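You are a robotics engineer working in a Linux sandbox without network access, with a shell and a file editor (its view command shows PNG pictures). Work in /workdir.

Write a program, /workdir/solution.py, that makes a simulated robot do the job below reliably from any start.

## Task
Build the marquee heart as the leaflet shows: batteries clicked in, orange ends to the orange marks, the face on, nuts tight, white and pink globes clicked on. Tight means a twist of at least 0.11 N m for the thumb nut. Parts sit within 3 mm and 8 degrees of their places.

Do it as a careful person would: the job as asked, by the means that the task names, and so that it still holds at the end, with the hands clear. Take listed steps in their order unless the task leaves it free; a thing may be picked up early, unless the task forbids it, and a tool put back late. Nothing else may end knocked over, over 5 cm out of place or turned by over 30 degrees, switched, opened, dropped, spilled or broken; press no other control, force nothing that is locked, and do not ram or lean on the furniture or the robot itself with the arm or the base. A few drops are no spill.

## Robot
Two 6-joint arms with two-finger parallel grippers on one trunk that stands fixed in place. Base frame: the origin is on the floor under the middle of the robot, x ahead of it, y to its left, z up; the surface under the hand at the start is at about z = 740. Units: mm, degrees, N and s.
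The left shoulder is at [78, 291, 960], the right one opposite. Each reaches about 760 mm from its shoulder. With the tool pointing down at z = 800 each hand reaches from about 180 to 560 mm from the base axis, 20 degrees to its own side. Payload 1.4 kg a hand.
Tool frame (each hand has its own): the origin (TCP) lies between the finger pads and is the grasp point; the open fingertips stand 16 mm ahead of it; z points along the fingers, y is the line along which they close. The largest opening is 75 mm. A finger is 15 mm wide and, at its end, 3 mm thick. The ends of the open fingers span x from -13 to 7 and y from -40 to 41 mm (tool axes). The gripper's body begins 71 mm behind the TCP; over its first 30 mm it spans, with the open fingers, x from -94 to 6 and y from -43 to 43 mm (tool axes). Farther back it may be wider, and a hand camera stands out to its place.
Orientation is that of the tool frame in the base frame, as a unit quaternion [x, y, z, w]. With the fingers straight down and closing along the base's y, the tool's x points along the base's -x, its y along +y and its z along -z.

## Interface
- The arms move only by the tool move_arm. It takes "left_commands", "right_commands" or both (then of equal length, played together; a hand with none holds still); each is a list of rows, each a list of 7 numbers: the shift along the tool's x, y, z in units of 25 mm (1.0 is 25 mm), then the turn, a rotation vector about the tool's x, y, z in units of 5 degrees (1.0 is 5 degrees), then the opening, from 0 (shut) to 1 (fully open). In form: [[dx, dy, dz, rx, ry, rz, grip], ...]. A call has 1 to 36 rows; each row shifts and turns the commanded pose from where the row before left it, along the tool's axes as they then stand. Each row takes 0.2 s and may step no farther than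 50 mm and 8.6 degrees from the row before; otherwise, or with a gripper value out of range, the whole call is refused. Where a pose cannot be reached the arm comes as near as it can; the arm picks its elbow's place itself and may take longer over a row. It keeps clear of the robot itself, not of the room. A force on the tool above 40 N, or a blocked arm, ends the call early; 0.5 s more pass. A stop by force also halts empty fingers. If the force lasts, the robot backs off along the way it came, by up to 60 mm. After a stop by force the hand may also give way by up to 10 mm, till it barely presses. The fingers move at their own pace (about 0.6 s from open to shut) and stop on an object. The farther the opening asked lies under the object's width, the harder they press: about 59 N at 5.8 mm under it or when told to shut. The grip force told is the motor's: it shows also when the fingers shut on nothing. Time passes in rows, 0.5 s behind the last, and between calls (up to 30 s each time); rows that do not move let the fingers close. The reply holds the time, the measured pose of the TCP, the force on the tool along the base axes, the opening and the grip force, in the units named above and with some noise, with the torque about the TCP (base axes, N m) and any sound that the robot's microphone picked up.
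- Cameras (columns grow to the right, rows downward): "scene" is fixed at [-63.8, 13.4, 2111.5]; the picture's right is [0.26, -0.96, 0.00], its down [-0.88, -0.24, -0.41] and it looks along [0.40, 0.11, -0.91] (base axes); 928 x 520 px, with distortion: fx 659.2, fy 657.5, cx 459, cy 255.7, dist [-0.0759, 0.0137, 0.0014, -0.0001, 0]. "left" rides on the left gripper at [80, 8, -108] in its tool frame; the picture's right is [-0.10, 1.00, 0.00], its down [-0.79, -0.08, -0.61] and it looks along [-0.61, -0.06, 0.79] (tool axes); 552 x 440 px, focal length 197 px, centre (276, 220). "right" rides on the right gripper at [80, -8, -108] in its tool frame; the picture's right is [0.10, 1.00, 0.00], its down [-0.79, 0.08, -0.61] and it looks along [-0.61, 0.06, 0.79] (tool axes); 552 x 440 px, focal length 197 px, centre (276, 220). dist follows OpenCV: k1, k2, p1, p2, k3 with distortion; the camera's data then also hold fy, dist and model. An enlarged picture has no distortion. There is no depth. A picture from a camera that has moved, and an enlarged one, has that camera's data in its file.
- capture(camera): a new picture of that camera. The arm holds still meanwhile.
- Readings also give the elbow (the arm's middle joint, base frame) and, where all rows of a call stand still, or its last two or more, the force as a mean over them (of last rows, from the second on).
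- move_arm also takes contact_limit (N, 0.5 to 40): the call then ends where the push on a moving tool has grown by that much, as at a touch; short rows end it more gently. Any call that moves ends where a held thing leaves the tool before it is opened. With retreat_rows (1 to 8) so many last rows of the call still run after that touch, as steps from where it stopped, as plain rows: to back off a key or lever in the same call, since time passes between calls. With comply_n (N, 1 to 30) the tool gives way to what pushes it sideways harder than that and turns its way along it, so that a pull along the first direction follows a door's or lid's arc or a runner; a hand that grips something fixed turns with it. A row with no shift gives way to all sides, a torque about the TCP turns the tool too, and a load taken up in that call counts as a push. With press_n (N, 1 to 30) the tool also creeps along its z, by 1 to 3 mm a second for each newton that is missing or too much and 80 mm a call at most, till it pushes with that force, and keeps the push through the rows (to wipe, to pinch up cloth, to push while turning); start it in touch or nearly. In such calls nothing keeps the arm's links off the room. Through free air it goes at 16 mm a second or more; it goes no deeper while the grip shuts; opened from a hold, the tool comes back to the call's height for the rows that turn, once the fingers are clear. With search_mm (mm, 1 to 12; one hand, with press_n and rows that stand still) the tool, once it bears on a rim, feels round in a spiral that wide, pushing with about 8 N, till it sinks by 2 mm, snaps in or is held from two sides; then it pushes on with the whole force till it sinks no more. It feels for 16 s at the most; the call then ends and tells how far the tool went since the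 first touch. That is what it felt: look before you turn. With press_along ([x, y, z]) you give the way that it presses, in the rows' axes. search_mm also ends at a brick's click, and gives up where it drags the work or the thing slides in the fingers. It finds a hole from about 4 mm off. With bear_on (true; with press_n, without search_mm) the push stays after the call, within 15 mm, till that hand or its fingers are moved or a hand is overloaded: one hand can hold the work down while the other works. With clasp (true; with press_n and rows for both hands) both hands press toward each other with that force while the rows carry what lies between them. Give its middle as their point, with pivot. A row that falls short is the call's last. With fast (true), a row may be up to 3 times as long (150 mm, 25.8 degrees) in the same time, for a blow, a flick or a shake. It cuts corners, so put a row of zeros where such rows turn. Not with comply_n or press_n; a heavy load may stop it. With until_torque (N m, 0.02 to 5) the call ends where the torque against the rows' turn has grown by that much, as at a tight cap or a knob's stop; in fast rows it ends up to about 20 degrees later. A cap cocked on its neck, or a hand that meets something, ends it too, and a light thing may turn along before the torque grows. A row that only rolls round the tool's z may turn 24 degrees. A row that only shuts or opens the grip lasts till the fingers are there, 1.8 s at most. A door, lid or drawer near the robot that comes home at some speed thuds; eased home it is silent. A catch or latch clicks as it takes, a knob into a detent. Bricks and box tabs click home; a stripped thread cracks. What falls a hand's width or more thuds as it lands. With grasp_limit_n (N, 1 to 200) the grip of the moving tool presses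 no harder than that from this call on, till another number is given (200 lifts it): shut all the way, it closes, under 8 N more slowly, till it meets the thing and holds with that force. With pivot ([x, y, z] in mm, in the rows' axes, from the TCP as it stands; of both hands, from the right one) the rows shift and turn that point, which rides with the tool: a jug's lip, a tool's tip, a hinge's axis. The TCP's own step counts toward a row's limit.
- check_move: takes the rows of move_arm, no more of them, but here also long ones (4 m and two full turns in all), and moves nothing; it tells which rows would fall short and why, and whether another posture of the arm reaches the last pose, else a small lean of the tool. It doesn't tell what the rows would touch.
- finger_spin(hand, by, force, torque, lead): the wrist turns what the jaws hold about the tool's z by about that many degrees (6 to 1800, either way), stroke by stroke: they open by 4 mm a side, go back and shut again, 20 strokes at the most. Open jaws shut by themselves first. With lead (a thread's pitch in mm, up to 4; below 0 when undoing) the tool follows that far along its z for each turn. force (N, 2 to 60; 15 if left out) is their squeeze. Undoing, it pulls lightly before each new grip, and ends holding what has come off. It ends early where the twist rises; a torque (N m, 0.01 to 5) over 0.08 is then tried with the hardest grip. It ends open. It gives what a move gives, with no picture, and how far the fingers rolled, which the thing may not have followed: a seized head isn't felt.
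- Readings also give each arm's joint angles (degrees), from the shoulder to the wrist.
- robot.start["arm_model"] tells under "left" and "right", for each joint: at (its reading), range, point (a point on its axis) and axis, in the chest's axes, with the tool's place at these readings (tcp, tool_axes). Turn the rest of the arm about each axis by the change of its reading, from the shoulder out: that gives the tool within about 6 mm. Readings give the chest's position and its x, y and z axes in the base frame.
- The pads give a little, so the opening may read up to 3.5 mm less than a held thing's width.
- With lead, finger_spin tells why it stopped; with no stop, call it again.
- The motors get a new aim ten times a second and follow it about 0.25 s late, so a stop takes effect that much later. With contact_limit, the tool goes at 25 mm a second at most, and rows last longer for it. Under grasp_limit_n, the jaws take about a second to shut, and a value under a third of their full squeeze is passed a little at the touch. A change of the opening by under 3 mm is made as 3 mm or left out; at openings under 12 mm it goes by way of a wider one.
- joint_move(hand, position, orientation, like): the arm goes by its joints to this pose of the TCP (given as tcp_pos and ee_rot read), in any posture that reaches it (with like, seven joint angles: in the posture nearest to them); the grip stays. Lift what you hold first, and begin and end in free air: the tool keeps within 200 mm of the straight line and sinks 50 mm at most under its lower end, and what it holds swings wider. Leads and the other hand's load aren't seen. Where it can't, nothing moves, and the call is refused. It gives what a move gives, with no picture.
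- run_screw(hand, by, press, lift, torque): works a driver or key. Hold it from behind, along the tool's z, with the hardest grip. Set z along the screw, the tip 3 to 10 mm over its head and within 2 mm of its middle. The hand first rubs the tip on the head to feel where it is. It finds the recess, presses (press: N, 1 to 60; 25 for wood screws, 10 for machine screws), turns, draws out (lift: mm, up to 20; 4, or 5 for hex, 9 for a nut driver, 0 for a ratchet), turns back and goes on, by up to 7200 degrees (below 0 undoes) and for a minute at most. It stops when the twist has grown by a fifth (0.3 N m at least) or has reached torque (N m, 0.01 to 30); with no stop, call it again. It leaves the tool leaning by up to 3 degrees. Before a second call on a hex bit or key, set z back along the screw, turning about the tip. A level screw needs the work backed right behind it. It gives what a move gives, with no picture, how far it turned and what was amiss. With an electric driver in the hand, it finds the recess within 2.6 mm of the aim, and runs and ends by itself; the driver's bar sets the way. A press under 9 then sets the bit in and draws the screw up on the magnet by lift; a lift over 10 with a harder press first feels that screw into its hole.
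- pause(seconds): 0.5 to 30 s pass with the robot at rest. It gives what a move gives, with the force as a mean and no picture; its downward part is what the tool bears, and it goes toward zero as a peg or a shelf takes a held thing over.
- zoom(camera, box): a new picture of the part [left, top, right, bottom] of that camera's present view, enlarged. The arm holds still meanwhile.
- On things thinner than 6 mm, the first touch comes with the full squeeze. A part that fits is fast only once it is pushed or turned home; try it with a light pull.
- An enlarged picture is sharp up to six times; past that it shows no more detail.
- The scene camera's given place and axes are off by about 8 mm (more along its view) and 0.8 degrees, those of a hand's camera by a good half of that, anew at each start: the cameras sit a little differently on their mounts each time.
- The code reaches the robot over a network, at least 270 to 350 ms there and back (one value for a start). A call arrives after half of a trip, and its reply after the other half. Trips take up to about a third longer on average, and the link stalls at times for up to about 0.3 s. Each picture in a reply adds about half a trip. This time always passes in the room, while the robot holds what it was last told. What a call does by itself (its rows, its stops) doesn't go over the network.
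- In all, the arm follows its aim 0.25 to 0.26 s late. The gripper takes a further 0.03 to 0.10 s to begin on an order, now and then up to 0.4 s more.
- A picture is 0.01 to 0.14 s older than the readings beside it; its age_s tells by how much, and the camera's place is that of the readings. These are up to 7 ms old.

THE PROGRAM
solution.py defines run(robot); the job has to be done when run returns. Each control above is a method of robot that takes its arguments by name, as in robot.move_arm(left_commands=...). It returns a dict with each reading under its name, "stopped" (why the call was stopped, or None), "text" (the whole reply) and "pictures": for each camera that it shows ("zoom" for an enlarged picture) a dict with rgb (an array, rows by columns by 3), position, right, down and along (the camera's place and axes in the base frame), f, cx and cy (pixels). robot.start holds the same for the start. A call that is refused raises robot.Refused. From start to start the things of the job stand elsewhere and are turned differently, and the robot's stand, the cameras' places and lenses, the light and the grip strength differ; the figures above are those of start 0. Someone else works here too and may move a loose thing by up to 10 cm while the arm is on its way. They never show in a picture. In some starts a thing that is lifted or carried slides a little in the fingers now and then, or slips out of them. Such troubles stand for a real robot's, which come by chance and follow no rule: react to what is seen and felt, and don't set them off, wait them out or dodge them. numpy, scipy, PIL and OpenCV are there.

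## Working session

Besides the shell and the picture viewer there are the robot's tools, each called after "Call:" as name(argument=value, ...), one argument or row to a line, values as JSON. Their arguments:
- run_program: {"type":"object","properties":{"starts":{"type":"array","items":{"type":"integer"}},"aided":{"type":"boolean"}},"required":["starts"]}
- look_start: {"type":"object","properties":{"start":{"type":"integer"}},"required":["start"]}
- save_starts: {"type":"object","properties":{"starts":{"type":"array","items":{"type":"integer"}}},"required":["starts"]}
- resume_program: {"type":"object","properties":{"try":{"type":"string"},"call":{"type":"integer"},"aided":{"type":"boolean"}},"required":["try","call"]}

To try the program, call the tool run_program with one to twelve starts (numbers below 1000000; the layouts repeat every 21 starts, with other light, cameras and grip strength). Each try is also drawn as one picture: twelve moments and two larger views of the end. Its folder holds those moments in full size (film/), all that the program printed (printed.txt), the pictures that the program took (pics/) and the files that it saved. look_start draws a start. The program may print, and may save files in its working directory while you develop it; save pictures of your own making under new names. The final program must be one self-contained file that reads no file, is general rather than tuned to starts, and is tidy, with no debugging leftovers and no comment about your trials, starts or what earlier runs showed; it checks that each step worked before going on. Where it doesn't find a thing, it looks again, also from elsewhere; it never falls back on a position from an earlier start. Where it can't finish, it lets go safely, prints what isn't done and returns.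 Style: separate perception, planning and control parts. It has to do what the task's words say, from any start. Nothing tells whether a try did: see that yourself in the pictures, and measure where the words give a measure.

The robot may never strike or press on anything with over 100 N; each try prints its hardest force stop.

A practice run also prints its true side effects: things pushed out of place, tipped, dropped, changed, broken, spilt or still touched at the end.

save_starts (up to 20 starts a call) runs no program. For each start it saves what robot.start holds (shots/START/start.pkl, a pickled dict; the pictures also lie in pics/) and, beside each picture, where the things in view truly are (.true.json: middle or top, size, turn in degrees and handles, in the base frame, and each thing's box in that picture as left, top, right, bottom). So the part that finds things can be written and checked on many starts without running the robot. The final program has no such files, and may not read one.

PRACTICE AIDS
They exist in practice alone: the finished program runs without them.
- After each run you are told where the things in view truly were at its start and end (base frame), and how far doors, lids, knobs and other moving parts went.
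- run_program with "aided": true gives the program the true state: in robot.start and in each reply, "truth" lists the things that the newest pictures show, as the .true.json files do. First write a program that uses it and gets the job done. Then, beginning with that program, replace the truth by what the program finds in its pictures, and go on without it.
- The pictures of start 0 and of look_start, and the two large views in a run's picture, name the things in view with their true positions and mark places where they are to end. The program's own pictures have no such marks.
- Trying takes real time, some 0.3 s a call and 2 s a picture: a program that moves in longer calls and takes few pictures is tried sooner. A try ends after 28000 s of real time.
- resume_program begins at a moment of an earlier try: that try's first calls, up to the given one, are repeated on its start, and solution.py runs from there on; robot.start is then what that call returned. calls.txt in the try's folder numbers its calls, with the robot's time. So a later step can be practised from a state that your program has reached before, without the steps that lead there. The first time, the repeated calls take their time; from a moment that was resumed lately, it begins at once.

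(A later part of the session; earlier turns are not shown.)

```bash
cd /workdir && cat src/10_geometry.py && cat src/30_planning.py
```

```text
"""Builds the marquee heart: batteries, face, thumb nuts, white globes, pink globes.

Parts of this file: geometry and models, perception, planning, control, the job.
Lengths are in mm, angles in radians, and poses are 4 x 4 matrices in the base frame.
"""
from contextlib import suppress
from dataclasses import dataclass, field
from functools import cache
from itertools import product

import cv2
import numpy as np
from scipy import ndimage
from scipy.optimize import least_squares
from scipy.spatial.transform import Rotation

cv2.setNumThreads(1)

# ======================================================================================
# Geometry and models
# ======================================================================================

DEG = np.pi / 180
X, Y, Z = np.eye(3)
ORIGIN = np.zeros(3)
TABLE = 740.0
GRID_ORIGIN, GRID_SHAPE = np.array([60, -680]), (840, 1480)  # maps of the table: 1 mm cells, x by y
GRID = np.int16(np.stack(np.indices(GRID_SHAPE), -1) + GRID_ORIGIN)
WALL = 255  # on a map, this height stands for any height


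def length(v):
    return np.linalg.norm(v, axis=-1)


def unit(v):
    v = np.asarray(v, float)
    return v / np.maximum(length(v), 1e-9)[..., None]


def turn(vector):
    """Rotation matrices of rotation vectors."""
    vector = np.asarray(vector, float)
    return Rotation.from_rotvec(vector.reshape(-1, 3)).as_matrix().reshape(*vector.shape[:-1], 3, 3)


def about(axis, angle):
    return turn(np.asarray(angle, float)[..., None] * axis)


def turn_vector(rotation):
    return Rotation.from_matrix(rotation.reshape(-1, 3, 3)).as_rotvec().reshape(rotation.shape[:-1])


def angle_between(a, b):
    return np.arctan2(length(np.cross(a, b)), np.sum(a * b, -1))


def swing(a, b):
    """The shortest rotation that takes direction a to direction b."""
    return about(unit(np.cross(a, b)), angle_between(a, b))


def frame(rotation=np.eye(3), position=(0, 0, 0)):
    position = np.asarray(position, float)
    pose = np.zeros(np.broadcast_shapes(rotation.shape[:-2], position.shape[:-1]) + (4, 4))
    pose[..., :3, :3], pose[..., :3, 3], pose[..., 3, 3] = rotation, position, 1
    return pose


def frame_along(axis, position):
    """A pose whose z is the given axis and whose y is level."""
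    axis = unit(axis)
    side = unit(np.cross(Z, axis + 1e-6 * X))
    return frame(np.stack([np.cross(side, axis), side, axis], -1), position)


def rot(pose):
    return pose[..., :3, :3]


def pos(pose):
    return pose[..., :3, 3]


def axis_of(pose):
    return pose[..., :3, 2]


def yaw_of(pose):
    return np.arctan2(pose[..., 1, 0], pose[..., 0, 0])


def inverse(pose):
    back = np.swapaxes(rot(pose), -1, -2)
    return frame(back, -(back @ pos(pose)[..., None])[..., 0])


def shifted(pose, offset):
    return frame(rot(pose), pos(pose) + offset)


def nudged(pose, twist):
    """The pose shifted by twist[:3] and turned about its own origin by twist[3:]."""
    return frame(turn(twist[..., 3:]) @ rot(pose), pos(pose) + twist[..., :3])


def twist_between(start, end):
    return np.concatenate([pos(end) - pos(start),
                           turn_vector(rot(end) @ np.swapaxes(rot(start), -1, -2))], -1)


def alike(a, b, distance, degrees):
    """Whether two poses have nearly the same place and axis."""
    return length(pos(a) - pos(b)) < distance and angle_between(axis_of(a), axis_of(b)) < degrees * DEG


def carry(pose, points):
    """Points given in a pose's own frame (or in each of many poses), in the outer frame."""
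    points = np.asarray(points, float)
    if points.ndim == 1:
        return rot(pose) @ points + pos(pose)
    return points @ np.swapaxes(rot(pose), -1, -2) + pos(pose)[..., None, :]


def at_height(xy, z):
    xy = np.asarray(xy, float)[..., :2]
    return np.concatenate([xy, np.broadcast_to(z, xy.shape[:-1])[..., None]], -1)


def on_map(layer, points):
    cells = np.round(np.asarray(points)[..., :2] - GRID_ORIGIN).astype(int)
    return layer.ravel()[np.ravel_multi_index((cells[..., 0], cells[..., 1]), GRID_SHAPE, mode="clip")]


def in_trunk(points):
    """Which points are over the room that the robot keeps free round its trunk and shoulders."""
    return points[..., 0] < np.interp(np.abs(points[..., 1]), (190, 260, 360, 400), (160, 105, 105, 0))


def circle(count):
    angles = np.arange(count) * 2 * np.pi / count
    return np.c_[np.cos(angles), np.sin(angles)]


def lathe(*rings, centre=(0, 0), count=28):
    """Corner points of a convex solid of revolution with these (radius, z) rings."""
    return np.concatenate([at_height(circle(count) * r + centre, z) for r, z in rings])


def block(xs, ys, zs):
    return np.array(list(product(xs, ys, zs)), float)


def prism(corners, low, high):
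    return np.r_[at_height(corners, low), at_height(corners, high)]


def mirrored(half):
    """Completes the right half of a heart figure, listed from the tip to the notch."""
    return np.array(half + [(-x, y) for x, y in half[::-1] if x > 0])


def along_polygon(corners, spacing):
    """Points along an anticlockwise polygon, with its outward normals."""
    points, normals = [], []
    for a, b in zip(corners, np.roll(corners, -1, 0)):
        count = max(1, round(length(b - a) / spacing))
        points += [a + (b - a) * (i + 0.5) / count for i in range(count)]
        normals += [unit([b[1] - a[1], a[0] - b[0]])] * count
    return np.array(points), np.array(normals)


# The kit. Box and face have their origin in the middle of the underside and the tip toward -y.
LOBE = (52.06, 39.11) + 65.94 * circle(24)[np.arange(-3, 10)]
OUTLINE = mirrored([(0.0, -109.2), (6.85, -106.46), *LOBE, (0.0, 78.75)])
POSTS = mirrored([(0.0, -74.35), (30.45, -41.54), (60.92, -8.72), (88.37, 26.21), (78.54, 67.23),
                  (36.98, 74.42), (0.0, 51.88)])
STUDS = np.array([(0.0, -33.0), (52.05, 33.05), (-52.05, 33.05)])
HOLDERS = np.array([(0.0, -8.0), (0.0, 27.8)])
BOX_WALL, BOX_FLOOR, BOX_HEIGHT = 3.8, 5.0, 26.8
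FACE_WALL, FACE_PLATE, FACE_HEIGHT = 3.8, 4.0, 18.0
DECK = BOX_HEIGHT + FACE_PLATE
POST_RADIUS, POST_SHOULDER, POST_TIP_RADIUS, POST_TOP = 4.6, 36.8, 2.5, 39.3
LED_RADIUS, LED_TOP = 2.6, 39.8
STUD_RADIUS, STUD_TOP, THREAD_LENGTH, THREAD_PITCH = 3.0, 37.8, 5.0, 1.0
POST_HOLE, STUD_HOLE = 5.43, 3.56
HOLDER_FLOOR, HOLDER_TOP, HOLDER_GAP, HOLDER_END = 7.8, 18.8, 12.5, 29.0

# Loose parts have their z along their axis: a globe's from the neck to the ball (origin in the
# middle of the ball), a nut's from the hub to the head (origin in the middle of the head), a
# battery's toward its orange end.
PARTS = {"battery": 2, "nut": 3, "white globe": 6, "pink globe": 6}
BALL, NECK_RADIUS, NECK_END = 12.58, 7.72, 19.6
NUT_RADIUS, NUT_HALF, NUT_BORE, HUB_RADIUS, HUB_END, COUNTERSINK = 10.48, 4.9, 3.2, 7.2, 9.9, 1.5
CELL_RADIUS, CELL_HALF, CELL_BAND = 6.93, 24.4, 9.0
BOARD_HEIGHT, PEG_HEIGHT = 8.0, 6.0

# The hand, in the tool frame.
FULL_OPENING = 75.0
TOOL_DOWN = np.diag([-1.0, 1.0, -1.0])


def finger_section(z):
    """A finger's least x and its thickness at this z."""
    return -4.5 - 0.85 * (16 - z), np.interp(z, (-54, -10, 16), (23, 7, 3))


def hand_solids(opening):
    """Corner points of the convex pieces of the hand that its own camera can see."""
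    solids = [block((-94, 8), (-47, 47), (-63, -95)), block((-74, -14), (-30, 30), (-90, -150))]
    for side, span in product((-1, 1), ((16, -10), (-10, -54, -70))):
        corners = []
        for z in span:
            back, thick = finger_section(z)
            corners += product((back, 6), (side * opening / 2, side * (opening / 2 + thick)), [z])
        solids.append(np.array(corners))
    return solids


class ArmModel:
    """Kinematics of one arm, with the errors of its readings and of its camera's mount.

    Joints: base, shoulder, elbow, wrist pitch, wrist yaw, roll.
    """

    LOW = np.array([-120, -88, 2, -88, -88, -118]) * DEG
    HIGH = np.array([120, 118, 175, 88, 88, 118]) * DEG
    BACKLASH = np.array([0.13, 0.01, 0.01, 0.02, 0.06, 0.01]) * DEG
    SAG = np.array([0, 0.06, 0.02, 0.47, 0.65, 0]) * DEG  # per N m of gravity
    STIFFNESS = np.array([75, 75, 75, 19, 11, 9.0])  # N m per radian
    LINKS = np.array([(20, 0, 0), (0, 0, 264), (-60, 0, 245), (0, 0, 74), (0, 0, 0), (44, 0, 166.3)])
    AXES = np.array([Z, Y, Y, Y, -X, Z])
    MASSES = ((1, 1.4, (0, 0, 132)), (2, 1.0, (-30, 0, 122)), (3, 0.47, (0, 0, 37)),
              (4, 1.1, (0, 0, 59)))  # link, kg, centre
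    # Expected size of the errors: joint zeros, sag, the camera's shift and turn, the base's.
    SPREAD = np.r_[np.array([0.5, 1, 1, 3, 1.5, 3, 0.03, 0.06, 0.12, 0.3]) * DEG,
                   [7.0] * 3, [0.4 * DEG] * 3, 14, 6, 4, np.array([0.3, 1, 0.1]) * DEG]

    def __init__(self, hand, start):
        self.hand = hand
        self.sign = 1 if hand == "left" else -1
        points = np.array(start["arm_model"][hand]["point"])
        self.nominal_base = frame(position=np.round(start["chest position"]) + at_height(points[0], points[1][2]))
        picture = start["pictures"][hand]
        self.home = np.array([25 * self.sign, -15, 108, 76, 0, 0]) * DEG  # out of the other arm's way
        self.errors = np.zeros(len(self.SPREAD))
        self.nominal_mount = inverse(self.read_pose(start)) @ camera_pose(picture)

    @property
    def base(self):
        return nudged(self.nominal_base, self.errors[16:22])

    @property
    def mount(self):
        return nudged(self.nominal_mount, self.errors[10:16])

    def chain(self, q, base):
        """Place and rotation of each link, and the pose of the tool."""
        place, rotation = np.broadcast_to(pos(base), q.shape[:-1] + (3,)), rot(base)
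        turns = turn(q[..., None] * self.AXES)
        places, rotations = [], []
        for i, link in enumerate(self.LINKS):
            rotation = rotation @ turns[..., i, :, :]
            places.append(place)
            rotations.append(rotation)
            place = place + rotation @ link
        return np.stack(places, -2), np.stack(rotations, -3), frame(rotation, place)

    def forward(self, q):
        return self.chain(q, self.base)[2]

    def jacobian(self, q, point):
        places, rotations, _ = self.chain(q, self.nominal_base)
        axes = (rotations @ self.AXES[..., None])[..., 0]
        return np.swapaxes(np.concatenate([np.cross(axes, point[..., None, :] - places), axes], -1), -1, -2)

    def overreach(self, q, point, wrench):
        """How far beyond their places the joints are commanded to put a force and a torque on a point."""
        torques = (wrench * np.repeat([1e-3, 1], 3))[..., None, :] @ self.jacobian(q, point)
        return torques[..., 0, :] * (1 / self.STIFFNESS + self.SAG)

    def solve(self, pose):
        """Joint angles for tool poses; toward those that are out of reach, the arm is all but stretched."""
        pose = inverse(self.base) @ pose
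        wrist = carry(pose, -self.LINKS[5])
        heading = np.arctan2(wrist[..., 1], wrist[..., 0])
        local = about(Z, -heading) @ rot(pose)
        yaw = np.arcsin(np.clip(local[..., 1, 2], -1, 1))
        pitch = np.arctan2(local[..., 0, 2], local[..., 2, 2]) % (2 * np.pi)
        roll = np.arctan2(local[..., 1, 0], local[..., 1, 1])
        out = length(wrist[..., :2]) - self.LINKS[0, 0] - self.LINKS[3, 2] * np.sin(pitch)
        up = wrist[..., 2] - self.LINKS[3, 2] * np.cos(pitch)
        upper, fore = length(self.LINKS[1:3])
        bend = np.arccos(np.clip((out ** 2 + up ** 2 - upper ** 2 - fore ** 2) / (2 * upper * fore), -1, 0.98))
        shoulder = np.arctan2(out, up) - np.arctan2(fore * np.sin(bend), upper + fore * np.cos(bend))
        elbow = bend - np.arctan2(self.LINKS[2, 0], self.LINKS[2, 2])
        return np.stack([heading, shoulder, elbow, pitch - shoulder - elbow, yaw, roll], -1)

    def leeway(self, pose):
        """Degrees left to the nearest joint limit or to the stretched arm; below 0 if out of reach."""
        q, zeros = self.solve(pose), self.errors[:6]
        room = np.minimum(q - self.LOW - zeros.clip(min=0), self.HIGH + zeros.clip(max=0) - q) / DEG
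        room[..., 2] = np.minimum(room[..., 2], (q[..., 2] / DEG - 27) / 3)
        return room.min(-1)

    def deviation(self, q, slack):
        """True minus read joint angles. slack (-1 to 1) is the side of the backlash taken up."""
        places, rotations, _ = self.chain(q, self.base)
        axes = (rotations @ self.AXES[..., None])[..., 0]
        torque = np.zeros(q.shape)
        for link, mass, centre in self.MASSES:
            lever = (places[..., link, :] + rotations[..., link, :, :] @ centre)[..., None, :] - places
            moment = lever[..., 0] * axes[..., 1] - lever[..., 1] * axes[..., 0]
            torque += 9.81e-3 * mass * moment * (np.arange(6) <= link)
        sag = self.SAG + np.r_[0, self.errors[6:10], 0]
        return self.errors[:6] + sag * torque - self.BACKLASH * slack

    def true_pose(self, q, slack):
        return self.forward(q + self.deviation(q, slack))

    def read_pose(self, reply):
        rotation = Rotation.from_quat(reply[self.hand + "_ee_rot"]).as_matrix()
        return frame(rotation, reply[self.hand + "_tcp_pos"])

    def read_joints(self, reply):
        """Joint angles from all the rounded readings together."""
        told = np.array(reply[self.hand + "_joint angles"])
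        q = np.array([-self.sign * told[0], told[1], told[3], told[4],
                      self.sign * (told[5] - 90), -self.sign * told[6]]) * DEG
        places, _, tool = self.chain(q, self.nominal_base)
        elbow = self.jacobian(q, places[2])[:3] * (np.arange(6) < 2)
        slopes = np.r_[self.jacobian(q, pos(tool)), elbow, np.eye(6)]
        misses = np.r_[twist_between(tool, self.read_pose(reply)),
                       reply[self.hand + "_elbow"] - places[2], np.zeros(6)]
        noise = np.repeat([0.1, 0.04 * DEG, 0.1, 0.04 * DEG, 0.04 * DEG], 3)
        return q + np.linalg.lstsq(slopes / noise[:, None], misses / noise, rcond=None)[0]


def camera_pose(picture):
    axes = np.array([picture["right"], picture["down"], picture["along"]], float).T
    return frame(Rotation.from_matrix(axes).as_matrix(), picture["position"])


# ======================================================================================
# Planning
# ======================================================================================

STROKE_STEP, STROKE_GAP = 8, 34  # when a nut is turned: degrees from pose to pose, the opening on the way back


class Failed(Exception):
    """A step can't be done the way it was tried."""


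@cache
def hand_points(opening):
    """Points all over the hand, closest together at the fingertips."""
    camera = carry(frame(about(Y, -37.6 * DEG), (80, 0, -108)), block((-12, 12), (-22, 22), (2, -24)))
    solids = hand_solids(opening) + [camera, block((-98, -70), (-47, 47), (-58, -119)),
                                     block((-84, -4), (-40, 40), (-150, -200))]
    points = []
    for solid in solids:
        spacing = 2.5 if solid[:, 2].max() > 0 else 7 if solid[:, 2].max() > -20 else 16
< truncated lines 365-473 >
... relief.headroom(leg, points)).clip(9, fastest)) for leg in legs])
    raise Failed("there is no free way")


@dataclass
class Grip:
    """How a kind of thing is taken."""
    width: float  # of the thing between the fingers
    force: float
    holds: np.ndarray  # its poses in the tool frame
    costs: np.ndarray  # of each hold
    gaps: np.ndarray  # for each hold, how far the fingers open to get round the thing
    spins: int = 72  # how many turns about its own axis are tried
    cant: float = 3 * DEG  # how far the line between the fingers may be off the level
    last_costs: np.ndarray = 0.0  # of each hold for seating the thing


def leaning(degrees):
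    """Turns of a thing in the tool frame: upright under an upright tool, then leant about the tool's y."""
    return about(Y, np.asarray(degrees) * DEG) @ TOOL_DOWN


def make_grips():
    lean, skew = np.array(list(product(np.arange(-142.5, 143, 7.5), range(-75, 76, 15))) + [(0, -90), (0, 90)]).T
    endways = np.sign(skew) * (abs(skew) > 50)
    globe = Grip(2 * BALL, 25, frame(leaning(lean) @ about(X, skew * DEG), (-1, 0, 8.5) - np.outer(endways, 4 * Y)),
                 np.interp(abs(skew), (0, 15, 30, 45, 90), (0, 0.1, 0.5, 2, 1)), np.where(abs(skew) > 20, 46, 35),
                 last_costs=3 * np.maximum(axis_of(frame(leaning(lean)))[:, 0] + 0.15, 0))

    def by_fingertips(lean, depth):
        """Holds in which the fingers' lowest corner is at a depth under the thing's origin."""
        angle = np.minimum(np.abs(lean), 45) * DEG
        rise = 5 * np.cos(angle) + 5.5 * np.sin(angle) - depth
        return frame(leaning(lean), (0, 0, 11)) @ frame(position=-np.outer(rise, Z))

    lean, toward_hub = np.array(list(product(np.arange(-180, 180, 7.5), (0, 4.5)))).T
    holds = frame(leaning(lean), (0, 0, 10.5)) @ frame(position=toward_hub[:, None] * Z)
    nut = Grip(2 * NUT_RADIUS, 25, holds, toward_hub / 2, np.full(len(holds), 31), last_costs=toward_hub)

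    lean = np.arange(-30, 31, 7.5)
    between_clips = by_fingertips(lean, 4) @ frame(position=np.outer(1.6 - 0.15 * lean, X))
    holds = np.concatenate([between_clips @ frame(about(Y, way * np.pi / 2)) for way in (-1, 1)])
    battery = Grip(2 * CELL_RADIUS, 45, holds, np.zeros(len(holds)), np.full(len(holds), 23), cant=21 * DEG)

    points, normals = along_polygon(inset(OUTLINE, FACE_WALL / 2), 14)
    arms = points - (0, 14)
    twisting = np.abs(arms[:, 0] * normals[:, 1] - arms[:, 1] * normals[:, 0])
    costs = twisting / 40 + (points[:, 1] > -10) + length(arms) / 100
    usable = (twisting < 42) & (np.abs(points[:, 0]) > 22)
    walls = frame(about(Z, np.arctan2(-normals[:, 0], normals[:, 1])), at_height(points, FACE_HEIGHT))[usable]
    pinches = by_fingertips(np.arange(-30, 31, 10), 11)
    holds = np.concatenate([pinch @ frame(about(Z, half)) @ inverse(walls) for pinch in pinches for half in (0, np.pi)])
    face = Grip(FACE_WALL, 200, holds, np.resize(costs[usable], len(holds)), np.full(len(holds), 15), 1, 25 * DEG)
    return {"white globe": globe, "pink globe": globe, "nut": nut, "battery": battery, "face": face}


GRIPS = make_grips()


def way_out(tools):
    """The direction nearest to upward in which the open fingers slide off a thing."""
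    across = tools[..., :3, 1]
    return unit(Z - across * across[..., 2:])


def ways_to_hold(grip, pose):
    """The tool poses that hold a thing at this pose from above, and the number of the hold of each."""
    spun = pose @ frame(about(Z, np.arange(grip.spins) * 2 * np.pi / grip.spins))
    up = spun[:, 2, :3] @ np.swapaxes(rot(grip.holds), 1, 2)
    hold, spin = np.nonzero((np.abs(up[..., 1]) < np.sin(grip.cant)) & (up[..., 2] < -0.5) & (up[..., 0] < 0.75))
    return spun[spin] @ inverse(grip.holds[hold]), hold


def strain(model, tools, care=1):
    """A cost for tool poses that grows with their tilt and, by the care needed, toward the limits of the arm."""
    leeway = np.minimum(model.leeway(tools), model.leeway(shifted(tools, 50 * Z)) + 1)
    return np.where(leeway > 1.5, 4 * care / np.maximum(leeway, 1), np.inf) + 1.5 * (1 + tools[:, 2, 2])


def crowding(relief, tools, gaps):
    """A cost for tool poses that grows as the hand, opened by these gaps, comes near to anything."""
    costs = np.zeros(len(tools))
    for gap in set(gaps):
        points, these = hand_points(gap), gaps == gap
        tips = relief.clearance(tools[these], points[points[:, 2] > -12])
        rest = relief.clearance(tools[these], points[points[:, 2] <= -12])
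        costs[these] = np.where((tips > 0) & (rest > 2), 1.5 / tips.clip(1) ** 2 + 3 / rest.clip(1), np.inf)
    return costs


class Station:
    """A pose of a thing with, for each arm and hold, the best tool pose for having it there."""

    def __init__(self, models, grip, pose, surcharge=0.0, gap=FULL_OPENING, care=1):
        self.grip, self.pose, self.checked = grip, pose, False
        self.gaps = np.minimum(grip.gaps, gap)
        self.tools, self.holds = ways_to_hold(grip, pose)
        self.prices = np.array([strain(model, self.tools, care) for model in models])
        self.prices += (surcharge + np.zeros((len(models), len(grip.holds))))[:, self.holds]
        self.tabulate()

    def tabulate(self):
        self.costs = np.full((len(self.prices), len(self.grip.holds)), np.inf)
        for costs, prices in zip(self.costs, self.prices):
            np.minimum.at(costs, self.holds, prices)

    def check(self, relief):
        """Adds what the things around it cost."""
        live = np.isfinite(self.prices).any(0)
        self.prices[:, live] += crowding(relief, self.tools[live], self.gaps[self.holds[live]])
        self.checked = True
        self.tabulate()

    def tool(self, arm, hold):
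        return self.tools[np.argmin(np.where(self.holds == hold, self.prices[arm], np.inf))]


@dataclass
class Transfer:
    """One arm takes a thing up and puts it down."""
    arm: int
    pick: np.ndarray  # tool poses
    place: np.ndarray
    gap: float
    target: np.ndarray  # the thing's pose at the end
    last: bool  # whether that is the goal


def plan_transfer(relief, sources, rests, goal, last_legs):
    """The first transfer of the cheapest chain from a source, by way of any rests, to the goal, if there is one.

    last_legs tells from which poses a thing may be taken straight to the goal.
    """
    stations = sources + rests + [goal]
    direct = np.array([0 if last_legs(station.pose) else np.inf for station in stations])
    while True:
        costs = np.array([(station.costs + (1 + goal.grip.costs) / 2).ravel() for station in stations], np.float32)
        legs = np.array([(row + costs).min(1) for row in costs])
        legs[:, :len(sources)] = np.inf
        legs[:, -1] += direct
        remaining = np.r_[np.full(len(stations) - 1, np.inf), 0]
        for _ in range(5):
            remaining[:-1] = (legs + remaining)[:-1].min(1)
        chain = [np.argmin(remaining[:len(sources)])]
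        if np.isinf(remaining[chain[0]]):
            return None
        while stations[chain[-1]] is not goal:
            chain.append(np.argmin(legs[chain[-1]] + remaining))
        unchecked = [stations[i] for i in chain if not stations[i].checked]
        if not unchecked:
            arm, hold = np.unravel_index(np.argmin(costs[chain[0]] + costs[chain[1]]), goal.costs.shape)
            source, target = stations[chain[0]], stations[chain[1]]
            return Transfer(arm, source.tool(arm, hold), target.tool(arm, hold), source.gaps[hold], target.pose,
                            target is goal)
        for station in unchecked:
            station.check(relief)


def plan_rescue(models, relief, thing, spots):
    """A transfer, in any hold that will do, that brings a part from where it is hard to get at into the open."""
    grip, turns = GRIPS[thing.kind], tool_turns(range(0, 58, 2), 60, 45)
    endways = np.abs(turns[:, :, 1] @ thing.axis)
    steady = {"battery": endways < 0.2, "nut": (endways < 0.2) | (endways > 0.97)}.get(thing.kind, True)
    turns = turns[(np.abs(turns[:, 2, 1]) < 0.4) & steady]
    tools = np.concatenate([anchored(turns, point, thing.centre) for point in product((-3, 1), [0], (8.5, 11.5, 14))])
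    shallow = carry(inverse(tools), thing.centre)[:, 2] > 12
    costs = np.array([strain(model, tools) for model in models]) + 3 * np.abs(tools[:, 2, 1]) + 3 * shallow
    live = np.flatnonzero(np.isfinite(costs).any(0))
    live = np.random.default_rng(0).permutation(live)[:5000]
    tools, costs = tools[live], costs[:, live]
    gaps = np.where(np.abs(tools[:, :3, 1] @ thing.axis) > 0.4, grip.gaps.max(), grip.gaps.min())
    costs += crowding(relief, tools, gaps)
    if np.isfinite(costs).any():
        arm, best = np.unravel_index(np.argmin(costs), costs.shape)
        height = thing.centre[2] - np.concatenate(thing.solids)[:, 2].min()
        targets = np.concatenate([frame(about(Z, np.arange(0, 360, 20) * DEG) @ rot(thing.pose), spot + height * Z)
                                  for spot, _ in spots])
        places = targets @ inverse(thing.pose) @ tools[best]
        costs = (strain(models[arm], places) + crowding(relief, places, np.full(len(places), gaps[best]))
                 + np.repeat([60 / room for _, room in spots], 18))
        if np.isfinite(costs).any():
            return Transfer(arm, tools[best], places[np.argmin(costs)], gaps[best], targets[np.argmin(costs)], False)
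    return None


def free_spots(scene, relief, count=7):
    """Points on the table and the boards with room round them, each with the radius of that room."""
    uneven = (relief.heights != scene.level) | (cv2.morphologyEx(scene.level, cv2.MORPH_GRADIENT, np.ones((3, 3))) > 0)
    room = distance_from(uneven)[::4, ::4]
    x, y = np.moveaxis(GRID[::4, ::4], -1, 0)
    usable = (room > 17) & (x > scene.front + 55) & (x < 600) & (np.abs(y) < 480)
    merit = np.minimum(room, 60) + 0.3 * np.minimum(x - scene.front, 120) - 0.15 * np.abs(x - 400) - 0.1 * np.abs(y)
    found = []
    for lane in np.linspace(-390, 390, count):
        here = usable & (np.abs(y - lane) < 65)
        for _ in range(2 if abs(lane) < 150 else 1):
            if here.any():
                best = np.unravel_index(np.argmax(np.where(here, merit, -np.inf)), here.shape)
                found.append((np.array([x[best], y[best], TABLE + scene.level[::4, ::4][best]]), room[best]))
                here &= np.hypot(x - x[best], y - y[best]) > 70
    return found


def resting_poses(kind, spots):
    """The poses in which a thing can be put down on its way, each with a cost."""
    poses = []
    for spot, room in spots:
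        cost = 4 / room
        if kind == "nut":
            poses.append((frame(position=spot + HUB_END * Z), cost))
        if "globe" in kind:
            poses.append((frame(position=spot + NECK_END * Z), cost))
        if kind != "face" and room > 38:
            height = GRIPS[kind].width / 2
            poses += [(frame_along(axis, spot + height * Z), cost + 0.3) for axis in at_height(circle(12), 0)]
    return poses


def starting_poses(thing):
    """The poses by which a thing may be taken. A nut or a globe that is stood up may fall the last of the way."""
    if thing.kind in ("battery", "face") or thing.axis[2] > 0.7:
        return [thing.pose]
    ways = circle(8) if thing.axis[2] < -0.9 else [unit(thing.axis[:2])]
    tilt = angle_between(thing.axis, Z) - (20 if thing.kind == "nut" else 8) * DEG
    return [thing.pose] + [frame_along(at_height(way * np.sin(tilt), np.cos(tilt)), thing.centre) for way in ways]


def aligned(tool, hold, goal, point, share=1.0):
    """The tool pose nearest to this one that gives a held thing the goal's axis (or a share of the turn
    to it) and brings a point of the thing to where the goal has it."""
    correction = turn(share * turn_vector(swing(rot(tool) @ axis_of(hold), axis_of(goal))))
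    return anchored(correction @ rot(tool), carry(hold, point), carry(goal, point))


def plan_stroke(models, relief, pose):
    """The arm and the clockwise run of tool poses that serve best to turn an upright nut at this pose."""
    grip, strokes = GRIPS["nut"], []
    spun = pose @ frame(about(Z, np.arange(0, -360, -STROKE_STEP) * DEG))
    for hold in grip.holds[(grip.holds[:, 2, 2] < -0.65) & (grip.costs == 0)]:
        tools = spun @ inverse(hold)
        near = crowding(relief, tools, np.full(len(tools), STROKE_GAP))
        for arm, model in enumerate(models):
            costs = strain(model, tools, 2) + near + 3 * (1 + hold[2, 2])
            for count in range(4, 21):
                runs = (np.arange(len(tools))[:, None] + np.arange(count)) % len(tools)
                run = runs[np.argmin(costs[runs].mean(1))]
                strokes.append((costs[run].mean() + 12 / count, arm, tools[run]))
    cost, arm, tools = min(strokes, key=lambda stroke: stroke[0])
    if np.isinf(cost):
        raise Failed("no hand can turn it")
    return arm, tools


def viewpoints(model, relief, target, pixel_row, distances, margin=18):
    """Tool poses that have the target in the middle of a row of the picture, and their lines of sight."""
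    sight = rot(model.mount) @ unit([0, pixel_row - 220, 197])
    turns = tool_turns((0, 10, 20, 30, 40, 50))
    poses = np.concatenate([anchored(turns, pos(model.mount) + far * sight, target) for far in distances])
    poses = poses[model.leeway(poses) > 5]
    poses = poses[relief.clearance(poses, hand_points(FULL_OPENING)) >= margin]
    return poses, rot(poses) @ sight


def survey_pose(model, relief, target):
    poses, sights = viewpoints(model, relief, target, 120, (330, 390))
    return poses[np.argmin(sights[:, 2] - 0.3 * poses[:, 1, 1] + poses[:, 2, 3] / 2000)]


def calibration_poses(model, relief, target, count):
    """A round of viewpoints that differ as much as they can in all the joints."""
    poses, sights = viewpoints(model, relief, target + 18 * Z, 160, (230, 290, 370))
    poses = poses[(sights[:, 2] < -np.cos(48 * DEG)) & (poses[:, 2, 3] > TABLE + 95)]
    q = model.solve(poses) * (2, 2, 2, 1.5, 1.5, 0.7)
    chosen = [np.argmin(length(q - q.mean(0)))]
    while len(chosen) < count:
        chosen.append(np.argmax(length(q[:, None] - q[chosen]).min(1) - length(pos(poses) - target) / 300))
    for i in range(1, count):
        chosen[i:] = sorted(chosen[i:], key=lambda k: length(q[k] - q[chosen[i - 1]]))
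    return poses[chosen]


def zoom_box(model, lens, tool, points, least=184):
    """The part of the hand camera's picture that holds these points."""
    seen = carry(inverse(tool @ model.mount), points)
    pixels = seen[:, :2] / np.maximum(seen[:, 2:], 1) * lens["f"] + (lens["cx"], lens["cy"])
    low, high = np.clip([pixels.min(0), pixels.max(0)], 0, PICTURE)
    size = PICTURE * np.clip(((high - low) / PICTURE).max(), least / PICTURE[0], 1)
    corner = np.clip((low + high - size) / 2, 0, PICTURE - size)
    return [round(v) for v in np.r_[corner, corner + size]]
```

```bash
cd /workdir && sed -n 1,135p src/30_planning.py
```

```text
# ======================================================================================
# Planning
# ======================================================================================

STROKE_STEP, STROKE_GAP = 8, 34  # when a nut is turned: degrees from pose to pose, the opening on the way back


class Failed(Exception):
    """A step can't be done the way it was tried."""


@cache
def hand_points(opening):
    """Points all over the hand, closest together at the fingertips."""
    camera = carry(frame(about(Y, -37.6 * DEG), (80, 0, -108)), block((-12, 12), (-22, 22), (2, -24)))
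    solids = hand_solids(opening) + [camera, block((-98, -70), (-47, 47), (-58, -119)),
                                     block((-84, -4), (-40, 40), (-150, -200))]
    points = []
    for solid in solids:
        spacing = 2.5 if solid[:, 2].max() > 0 else 7 if solid[:, 2].max() > -20 else 16
        shares = np.linspace(0, 1, 16)[:, None, None, None]
        cloud = (solid + shares * (solid[:, None] - solid)).reshape(-1, 3)
        points += [solid, cloud[np.unique(np.round(cloud / spacing), axis=0, return_index=True)[1]]]
    return np.concatenate(points)


class Relief:
    """The height of all that stands on the table, for keeping the hand clear of it."""

    MARGINS = (1, 2, 3, 5, 8, 12, 18)

    def __init__(self, ground, solids):
        heights = np.zeros(GRID_SHAPE, np.uint8)
        for solid in sorted(solids, key=lambda corners: corners[:, 2].max()):
            cells = np.round(8 * (solid[:, :2] - GRID_ORIGIN)[:, ::-1]).astype(np.int32)
            cv2.fillConvexPoly(heights, cv2.convexHull(cells), round(solid[:, 2].max() - TABLE), shift=3)
        self.heights = heights = np.maximum(heights, ground)
        self.layers = []
        for step in np.diff((0,) + self.MARGINS):
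            disc = cv2.getStructuringElement(cv2.MORPH_ELLIPSE, (2 * step + 1,) * 2)
            heights = cv2.add(cv2.dilate(heights, disc), int(step))
            self.layers.append(heights.ravel())

    def clearance(self, poses, points):
        """For each pose, the widest of the margins that its points keep (0 if none)."""
        result = []
        for some in np.array_split(poses, len(poses) // 200 + 1):
            placed = carry(some, points)
            cells = np.round(placed[..., :2] - GRID_ORIGIN).astype(int)
            cells = np.ravel_multi_index((cells[..., 0], cells[..., 1]), GRID_SHAPE, mode="clip")
            above = np.minimum(placed[..., 2] - TABLE, WALL - 1)
            result.append(sum((above >= layer[cells]).all(-1) for layer in self.layers))
        return np.take((0,) + self.MARGINS, np.concatenate(result))

    def headroom(self, poses, points):
        """For each pose, how high its points are over whatever is under or just beside them."""
        placed = carry(poses, points)
        return (placed[..., 2] - TABLE - on_map(self.layers[4], placed)).min(-1) + self.MARGINS[4]

    def hides(self, point, eyes):
        """For each eye, whether something stands in or close beside its line of sight to a point."""
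        rays = point + unit(eyes - point)[..., None, :] * np.arange(14, 120, 3)[:, None]
        return (rays[..., 2] - TABLE < on_map(self.layers[4], rays)).any(-1)


def tool_turns(tilts, directions=12, headings=24):
    """Orientations of the tool: all headings, leant over by these degrees in all directions."""
    leans = np.concatenate([at_height(circle(directions if tilt else 1), 0) * tilt * DEG for tilt in tilts])
    spins = about(Z, np.arange(headings) * 2 * np.pi / headings) @ TOOL_DOWN
    return (turn(leans)[:, None] @ spins).reshape(-1, 3, 3)


def anchored(rotations, point, place):
    """The poses with these rotations that bring a point of the tool to this place."""
    return frame(rotations, place - rotations @ np.asarray(point, float))


def line(start, goal, step):
    """Poses from start to goal (without start), a step of so many mm apart."""
    twist = twist_between(start, goal)
    count = int(max(length(twist[:3]), 300 * length(twist[3:])) / step) + 1
    return nudged(start, np.arange(1, count + 1)[:, None] / count * twist)


def progress(path):
    """How far along a path each of its poses is, in mm or their like in turning."""
    twists = twist_between(path[:-1], path[1:])
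    return np.r_[0, np.cumsum(np.maximum(length(twists[:, :3]), 300 * length(twists[:, 3:])))]


def paced(path, limits):
    """Picks one pose for each row of a move from a dense path, within limits (mm a row) and slowly at its ends."""
    gone = progress(path)
    steps = (limits + 0.3 * np.abs(gone[:, None] - gone)).min(1)
    steps = np.minimum(steps, 7 + 0.9 * np.minimum(gone, gone[-1] - gone))
    rows = np.cumsum(np.diff(gone, prepend=0) / steps)
    marks = np.linspace(0, rows[-1], int(rows[-1]) + 2)[1:-1]
    return path[np.r_[np.searchsorted(rows, marks), -1]]


def direct_route(model, relief, points, start, goal):
    """A dense path of the tool, if there is one: up as far as needed, across in an arch, and down."""
    ends = model.solve(np.array([start, goal]))
    shares = np.linspace(0, 1, 3 + int(np.abs(ends[1] - ends[0]).sum() / (1.5 * DEG)))[:, None]
    swung = model.forward(ends[0] + shares * (ends[1] - ends[0]))
    straight = frame(rot(swung), pos(start) + shares * (pos(goal) - pos(start)))
    bowed = shifted(straight, 90 * np.sin(np.pi * shares) * X)
    leeway_at_ends = min(model.leeway(start), model.leeway(goal))
    demands = ((12, 2, 20, slice(None)), (3, 0, 20, slice(None)), (1, 0, 140, slice(6, -4)))
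    for (margin, leeway, lowest, where), across in product(demands, (straight, swung, bowed)):
        gone = progress(across)
        for height in range(lowest, 270, 8):
            raised = frame(rot(across), np.maximum(pos(across), (-np.inf, -np.inf, TABLE + height)))
            if (relief.clearance(raised, points)[where] >= margin).all():
                for rise in (45, 30, 15, 0):
                    arch = shifted(raised, np.minimum(gone, gone[-1] - gone).clip(max=rise)[:, None] * Z)
                    path = np.concatenate([[start], line(start, arch[0], 3), arch, line(arch[-1], goal, 3)])
                    if model.leeway(path).min() >= min(leeway_at_ends - 1, leeway):
                        return path
    return None


def route(model, relief, points, start, goal, fastest):
    """Poses from start to goal, one a row. The hand sags as it hurries, so it goes slowly where it flies low."""
    home = model.forward(model.home)
    for stops in ((start, goal), (start, home, goal)):
        legs = [direct_route(model, relief, points, *ends) for ends in zip(stops, stops[1:])]
        if all(leg is not None for leg in legs):
            return np.concatenate([paced(leg, (0.6 * relief.headroom(leg, points)).clip(9, fastest)) for leg in legs])
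    raise Failed("there is no free way")


@dataclass
class Grip:
    """How a kind of thing is taken."""
```

```bash
cd /workdir && cat src/40_control.py && sed -n 1,260p src/50_job.py
```

```text
# ======================================================================================
# Control
# ======================================================================================


class Stopped(Failed):
    """The robot ended a move early."""


def downward(*forces):
    return np.outer(forces, [0, 0, -1, 0, 0, 0])


class Arm:
    """Moves one arm to true poses, allowing for the errors of its readings and for its friction.

    It pushes by commanding each joint beyond its place, as far as that joint's softness calls for.
    """

    def __init__(self, robot, hand):
        self.robot, self.hand = robot, hand
        self.model = ArmModel(hand, robot.start)
        picture = robot.start["pictures"][hand]
        self.lens, self.tint = {key: picture[key] for key in ("f", "cx", "cy")}, grey_of(picture["rgb"])
        self.friction = np.array([0.22, 0.7, 0.5, 0.3, 0.33, 0.28]) * DEG
        self.slack = np.zeros(6)
        self.q = self.aim = self.model.read_joints(robot.start)  # read and commanded joint angles
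        self.doubt = np.ones(6)  # how far the next reading may revise the commanded angles
        self.grip, self.heard = 1.0, ""
        self.note(robot.start)

    @property
    def pose(self):
        return self.model.true_pose(self.q, self.slack)

    def moved_to(self, q):
        self.slack = np.clip(self.slack + (q - self.q) / self.model.BACKLASH, -1, 1)
        self.q = q

    def note(self, reply):
        self.moved_to(self.model.read_joints(reply))
        self.opening = reply[self.hand + "_grip_width"]
        self.force = np.array(reply[self.hand + "_ft_force"])
        self.torque = np.array(reply[self.hand + "_wrist_torque"])

    def send(self, rows, **options):
        for first in range(0, len(rows), 36):
            commands = [[*map(float, row), self.grip] for row in rows[first:first + 36]]
            try:
                reply = self.robot.move_arm(**{self.hand + "_commands": commands}, **options)
            except self.robot.Refused as refusal:
                raise Failed(f"a move was refused: {refusal}")
            self.heard += str(reply.get("heard", ""))
            if any("out of reach" in reading for reading in reply):
                self.doubt = np.ones(6)
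            if reply["stopped"]:
                break
        return reply

    def rows_through(self, aims):
        poses = self.model.chain(np.array([self.aim, *aims]), self.model.nominal_base)[2]
        poses = np.concatenate([poses[:1]] + [line(a, b, 44.5) for a, b in zip(poses, poses[1:])])
        steps = inverse(poses[:-1]) @ poses[1:]
        return np.c_[pos(steps) / 25, turn_vector(rot(steps)) / (5 * DEG)]

    def joints_for(self, poses):
        """The readings at which the tool truly has these poses."""
        q = self.model.solve(np.asarray(poses))
        return q - self.model.deviation(q - self.model.errors[:6], 0)

    def command(self, aims, hold, **options):
        reply = self.send(np.r_[self.rows_through(aims), np.zeros((hold, 6))], **options)
        if reply["stopped"]:
            self.note(reply)
            self.aim, self.doubt = self.q, np.ones(6)
            raise Stopped(reply["stopped"])
        self.aim = [self.aim, *aims][-1]
        self.doubt = self.doubt + np.clip(0.5 - self.doubt, 0, 0.003 * len(aims))
        return reply

    def follow(self, poses, touching=False):
        """Runs through these poses, one a row."""
        q, slack, aims, track = self.q, self.slack, [], []
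        for goal in self.joints_for(poses):
            miss = goal + self.model.BACKLASH * slack - q
            way = np.sign(miss) * (np.abs(miss) > 0.03 * DEG)
            slack = np.where(way, way, slack)
            q = np.where(way, goal + self.model.BACKLASH * slack, q)
            aims.append(q + way * self.friction)
            track.append(q)
        reply = self.command(aims, 1)
        if not touching:
            lag = self.model.read_joints(reply) - q
            self.learn(np.array(track) + np.linspace(0, lag, len(track) + 1)[1:], way)
        self.note(reply)

    def tuck_in(self):
        """Swings the arm home from a place high over the table."""
        self.follow(paced(self.model.forward(np.linspace(self.model.solve(self.pose), self.model.home, 80)), 40))

    def settle(self, pose, point):
        """Corrects the tool's pose till a point that rides with it is close enough, or the hand bears on something.

        Returns how far off that point remains.
        """
        for tolerance in (1.3, 1.7, 2, 2, 2, 2.5, 2.5, 3, 3, 3.5, np.inf):
            miss = length(carry(self.pose, point) - carry(pose, point))
            if miss < tolerance or self.force[2] > 7:
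                return miss
            self.follow([pose])

    def push(self, poses, point, wrenches, hold=1):
        """Puts forces (N) and torques (N m) on a point that rides with the tool, one a row."""
        q = self.joints_for(poses)
        self.note(self.command(q + self.model.overreach(q, carry(poses, point), wrenches), hold))

    def set_fingers(self, gap, **options):
        self.grip = gap / FULL_OPENING
        self.note(self.command([], 2, **options))

    def learn(self, track, way):
        """Joints that slid up to the end of a move show their friction and where the command stands."""
        slid = np.zeros(6)
        for q in track:
            slid = 0.7 * slid + q - self.q
            self.moved_to(q)
        sliding = slid * way > 0.3 * DEG
        lag = self.aim - self.q
        surplus = lag - np.where(sliding, way * self.friction, lag.clip(-self.friction, self.friction))
        self.friction += 0.06 * sliding * (self.doubt < 0.4) * np.clip(way * surplus, -0.3 * DEG, 0.3 * DEG)
        self.aim = self.aim - self.doubt * surplus
        self.doubt = np.where(sliding, np.maximum(self.doubt / (1 + self.doubt), 0.06), self.doubt)

    def look(self, points=None, least=184):
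        """A picture, enlarged to show these points if any are given."""
        if points is None:
            picture = self.robot.capture(camera=self.hand)["pictures"][self.hand]
        else:
            box = zoom_box(self.model, self.lens, self.pose, points, least)
            picture = self.robot.zoom(camera=self.hand, box=box)["pictures"]["zoom"]
        tool = camera_pose(picture) @ inverse(self.model.nominal_mount)
        self.q = self.model.solve(self.model.base @ inverse(self.model.nominal_base) @ tool)
        return View(picture, self.tint, self.model, self.q, self.slack, self.opening)
# ======================================================================================
# The job
# ======================================================================================

SNUG = 0.09  # N m: a nut begins to bear
TIGHT = 0.15  # the twist that the task asks for, with a margin
FIRM = 0.24  # more than the friction of the wrist and of the thread can add up to


class Workbench:
    """Both arms at the table: getting about, looking, taking things up and putting them down."""

    def __init__(self, robot):
        self.arms = [Arm(robot, "left"), Arm(robot, "right")]
        self.models = [arm.model for arm in self.arms]
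        self.arm = self.arms[1]  # the one at work; the other is kept out of its way
        self.scene = Scene()
        self.held = self.hold = None  # the thing in the hand and its pose in the tool frame
        self.taken_from = None  # how to put it back
        self.box_lost = False

    def relief(self, without=None):
        things = [thing for thing in self.scene.things if thing not in (without, self.held)]
        return Relief(self.scene.ground, [solid for thing in things for solid in thing.bulk])

    def has_room(self, tool, gap):
        cost = strain(self.arm.model, tool[None]) + crowding(self.relief(), tool[None], np.array([round(gap)]))
        return np.isfinite(cost[0])

    def go(self, pose, gap=None):
        points = hand_points(round(max(self.arm.opening, gap or 0)))
        if self.held:
            points = np.concatenate([points, *(solid[::3] for solid in Thing(self.held.kind, self.hold).bulk)])
        if gap:
            self.arm.grip = gap / FULL_OPENING
        self.arm.follow(route(self.arm.model, self.relief(), points, self.arm.pose, pose, 28 if self.held else 40))

    def slide(self, pose, step=10, touching=False):
        self.arm.follow(line(self.arm.pose, pose, step), touching)

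    def park(self):
        self.go(self.arm.model.forward(self.arm.model.home))

    def use(self, arm):
        if arm is not self.arm:
            self.park()
            self.arm = arm

    def survey(self):
        """Pictures of the whole table."""
        views = []
        for arm, rows in zip(self.arms, ((420, 190), (-60, -320))):
            self.use(arm)
            for y, xs in zip(rows, ((290, 460, 650), (650, 460, 290))):
                for x in xs:
                    target = np.array([x, y, TABLE])
                    self.go(survey_pose(arm.model, self.relief(), target), FULL_OPENING)
                    views += [arm.look(target[None], 276), arm.look()]
        return views[::2] + views[1::2]

    def calibrate(self):
        """Calibrates both arms on the box and the face. Returns the pictures of the box."""
        scene = self.scene
        sightings = {scene.box: [], scene.face: []}
        for arm, thing, count in ((1, scene.box, 8), (0, scene.box, 8), (0, scene.face, 3)):
            self.use(self.arms[arm])
            for pose in calibration_poses(self.arm.model, self.relief(), thing.centre, count):
                self.go(pose)
                view = self.arm.look(thing.centre + at_height(135 * circle(12), 20))
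                sighting = find_heart(view, thing.kind, thing.centre, 120)
                if sighting.share > 0.55:
                    sightings[thing].append(sighting)
        for least in (0, 0.5, 0.55):
            if any(sum(s.view.model is model for s in sightings.get(scene.box, [])) < 5 for model in self.models):
                raise Failed("the box doesn't show well enough")
            for thing, pose in zip(list(sightings), calibrate(self.models, list(sightings.values()))):
                thing.pose, views = pose, [sighting.view for sighting in sightings.pop(thing)]
                for view in views:
                    view.place()
                    sighting = fit([view], SHAPES[thing.kind], pose, spread_of(3, 3, 1, 1))
                    if sighting.share > least:
                        sightings.setdefault(thing, []).append(sighting)
        return [sighting.view for sighting in sightings[scene.box]]

    def get_ready(self):
        """Takes stock of the table. Returns the way in which each battery is to point."""
        self.scene = scene = Scene()
        for model in self.models:
            model.errors = np.zeros(len(model.SPREAD))
        views = self.survey()
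        box, face = (locate_heart(views, kind) for kind in ("box", "face"))
        if box is None or face is None:
            raise Failed("the box and the face aren't both to be found")
        scene.box, scene.face = Thing("box", flat_on_table(box)), Thing("face", flat_on_table(face))
        scene.map_table(views)
        close_views = self.calibrate()
        for view in views:
            view.place()
        scene.map_table(views)
        for kind in PARTS:
            scene.take_stock(views, kind)
        return [marked_end(close_views, scene.box.pose, holder) for holder in HOLDERS]

    def look_from(self, point, distance, away_from=(), part=None):
        """Brings the camera to view a point, though not along any of the given directions.

        It looks from above, or, for a part that lies there, from a side on which nothing hides it.
        """
        model = self.arm.model
        poses, sights = viewpoints(model, self.relief(), point, 150, (distance, 1.3 * distance, 1.7 * distance), 12)
        if not len(poses):
            raise Failed("the place can't be looked at")
        eyes, slant = pos(poses @ model.mount), 38 * DEG if part else 0
        costs = (2 * (angle_between(sights, -Z) - slant) ** 2 + length(eyes - point) / distance
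                 + 0.2 * length(model.solve(poses) - self.arm.q))
        if part:
            costs += 3 * self.relief(part).hides(point, eyes)
        for direction in away_from:
            costs += 4 * np.maximum(30 * DEG - angle_between(sights, direction), 0)
        self.go(poses[np.argmin(costs)], None if self.held else FULL_OPENING)

    def search(self, kind, near=None, tries=0):
        """Looks for the parts of a kind that are missing: round a point from three sides, then everywhere."""
        scene, views = self.scene, []
        for centre in (None,) if near is None else (near, near, near, None):
            if centre is None:
                views = self.survey()
            else:
                self.look_from(near, 260, [near - view.eye for view in views])
                views += [self.arm.look(near + at_height(130 * circle(8), 0))]
            if scene.take_stock(views, kind, centre, tries):
                break

    def lose(self, thing, near):
        self.scene.parts.remove(thing)
        self.search(thing.kind, near, thing.tries)

    def refresh(self, thing):
        """Looks at a part from where the hand is. Returns whether it is still about there."""
        return self.scene.recheck(self.arm.look(thing.centre + at_height(45 * circle(4), 0), 120), thing)

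    def peek(self, thing, gap):
        """If a part is hidden from here, looks from elsewhere and comes back. Returns whether it showed."""
        here = self.arm.pose
        if not self.relief(thing).hides(thing.centre, pos(here @ self.arm.model.mount)):
            return False
        self.look_from(thing.centre, 190, [thing.centre - view.eye for view in thing.views], thing)
        showed = self.refresh(thing)
        self.go(here, gap)
        return showed

    def measure(self, kind, pose, tilt=0.3):
        """The box, the face or the two together, as seen from where the hand is."""
        view = self.arm.look(carry(pose, at_height(OUTLINE, 30)))
        others = self.scene.solids_near(pos(pose), 150, but=[self.scene.box, self.scene.face, self.held])
        if self.held:
            view.hide(Thing(self.held.kind, view.tool @ self.hold).bulk)
        seen = fit([view], SHAPES[kind], pose, spread_of(5, 1.5, tilt, 3), others, (9, 6, 4, 2, 1))
        if kind == "heart" and seen.share > 0.5:
            seen.pose = fit([view], SHAPES["post tops"], seen.pose, spread_of(1, 0.2, 0.1, 0.4), others, (2, 1)).pose
        return seen

    def find_again(self, kind, near):
        """The pose of the box, the face or the two together: seen from above a point, or found anywhere."""
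        self.look_from(near, 300)
        pose = locate_heart([self.arm.look()], kind)
        if pose is None:
            arm, pose = self.arm, locate_heart(self.survey(), kind)
            self.use(arm)
        if pose is None:
            raise Failed(f"the {kind} isn't to be found")
        return flat_on_table(pose) if pose[2, 3] < TABLE + 5 and pose[2, 2] > np.cos(2.5 * DEG) else pose

    def measure_box(self):
        """The pose of the box as this hand sees it."""
        seen = self.measure(self.scene.box_looks, self.scene.box.pose)
        self.box_lost = seen.share < 0.45
        if self.box_lost:
            raise Failed("the box isn't where it was")
        self.scene.move_box(seen.pose)
        return seen.pose

    def measure_hold(self, slack=0.7):
        """Looks how the held thing sits in the fingers."""
        view = self.arm.look(np.concatenate(Thing(self.held.kind, self.arm.pose @ self.hold).solids), 130)
        seen = fit_held(view, self.held.kind, self.hold, slack)
        self.hold = inverse(view.tool) @ seen.pose
        return seen

    def plan(self, thing, goal):
        """The next transfer on a thing's way to its goal (with none: into the open), if a hand can get at it."""
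        grip, relief = GRIPS[thing.kind], self.relief(thing)
        spots = free_spots(self.scene, relief)
        if goal is None:
            return plan_rescue(self.models, relief, thing, spots)
        sources = [Station(self.models, grip, pose) for pose in starting_poses(thing)]
        rests = [Station(self.models, grip, pose, cost) for pose, cost in resting_poses(thing.kind, spots)
                 if not any(alike(pose, used, 30, 20) for used in thing.rests)]
        goal = Station(self.models, grip, goal, grip.last_costs, max(round(grip.width + 6), 14), 2)
        goal.check(relief)
        if np.isinf(goal.costs).all():
            raise Failed("no hand can get at its seat")
        any_way_up = thing.kind in ("battery", "face")
        transfer = plan_transfer(relief, sources, rests, goal, lambda pose: any_way_up or pose[2, 2] > 0.95)
        return transfer if transfer or thing.kind == "face" else plan_rescue(self.models, relief, thing, spots)

    def hover(self, thing, goal):
        """Brings a hand over a thing. Returns the transfer and the tool pose for taking it, if it is there."""
        transfer = self.plan(thing, goal)
        self.use(self.arms[transfer.arm if transfer else int(thing.centre[1] < 0)])
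        if thing.kind == "face":
            thing.pose = self.find_again("face", thing.centre)
        elif not thing.views:
            sights = [thing.axis - Z, -thing.axis - Z]
            if transfer:
                sights.append(thing.centre - pos(shifted(transfer.pick, 45 * Z) @ self.arm.model.mount))
            self.look_from(thing.centre, 190, sights, thing)
            if not self.refresh(thing):
                return None
        for _ in range(4):
            transfer, expected = self.plan(thing, goal), thing.pose
            if not transfer:
                thing.views = {}
                raise Failed("no hand can get at it")
            self.use(self.arms[transfer.arm])
            self.go(shifted(transfer.pick, 45 * way_out(transfer.pick)), transfer.gap)
            if thing.kind == "face":
                seen = self.measure("face", thing.pose, 5)
                thing.pose = seen.pose if seen.share > 0.6 else self.find_again("face", thing.centre)
            elif not (self.refresh(thing) or self.peek(thing, transfer.gap)):
                return None
            if alike(thing.pose, expected, 6, 9):
                if thing.kind == "face":
                    return transfer, thing.pose @ inverse(expected) @ transfer.pick
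                return transfer, shifted(transfer.pick, thing.centre - pos(expected))
        raise Failed("it isn't clear how it lies")

    def take(self, thing, transfer, tool):
        """From above the thing: down to this tool pose, grip, and up again."""
        grip = GRIPS[thing.kind]
        self.slide(shifted(tool, 25 * way_out(tool)))
        self.slide(tool, 7)
        if self.arm.settle(tool, 10 * Z) > 6.5:
            thing.views = {}
            self.slide(shifted(tool, 45 * way_out(tool)), 8)
            raise Failed("the fingers don't get round it")
        self.hold = inverse(self.arm.pose) @ thing.pose
        self.held, thing.views, self.taken_from = thing, {}, (tool, thing.pose, transfer.gap)
        self.arm.set_fingers(0, grasp_limit_n=grip.force)
        if self.holding():
            self.slide(shifted(tool, 40 * Z), 8)
        if not self.holding():
            raise Failed("it isn't in the fingers")
        self.measure_hold(1.7)

    def holding(self):
        span = np.ptp(np.concatenate(Thing(self.held.kind, self.hold).solids)[:, 1])
        width = min(GRIPS[self.held.kind].width, span)
        return max(width - 3.5, width / 2) < self.arm.opening < span + 2
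```

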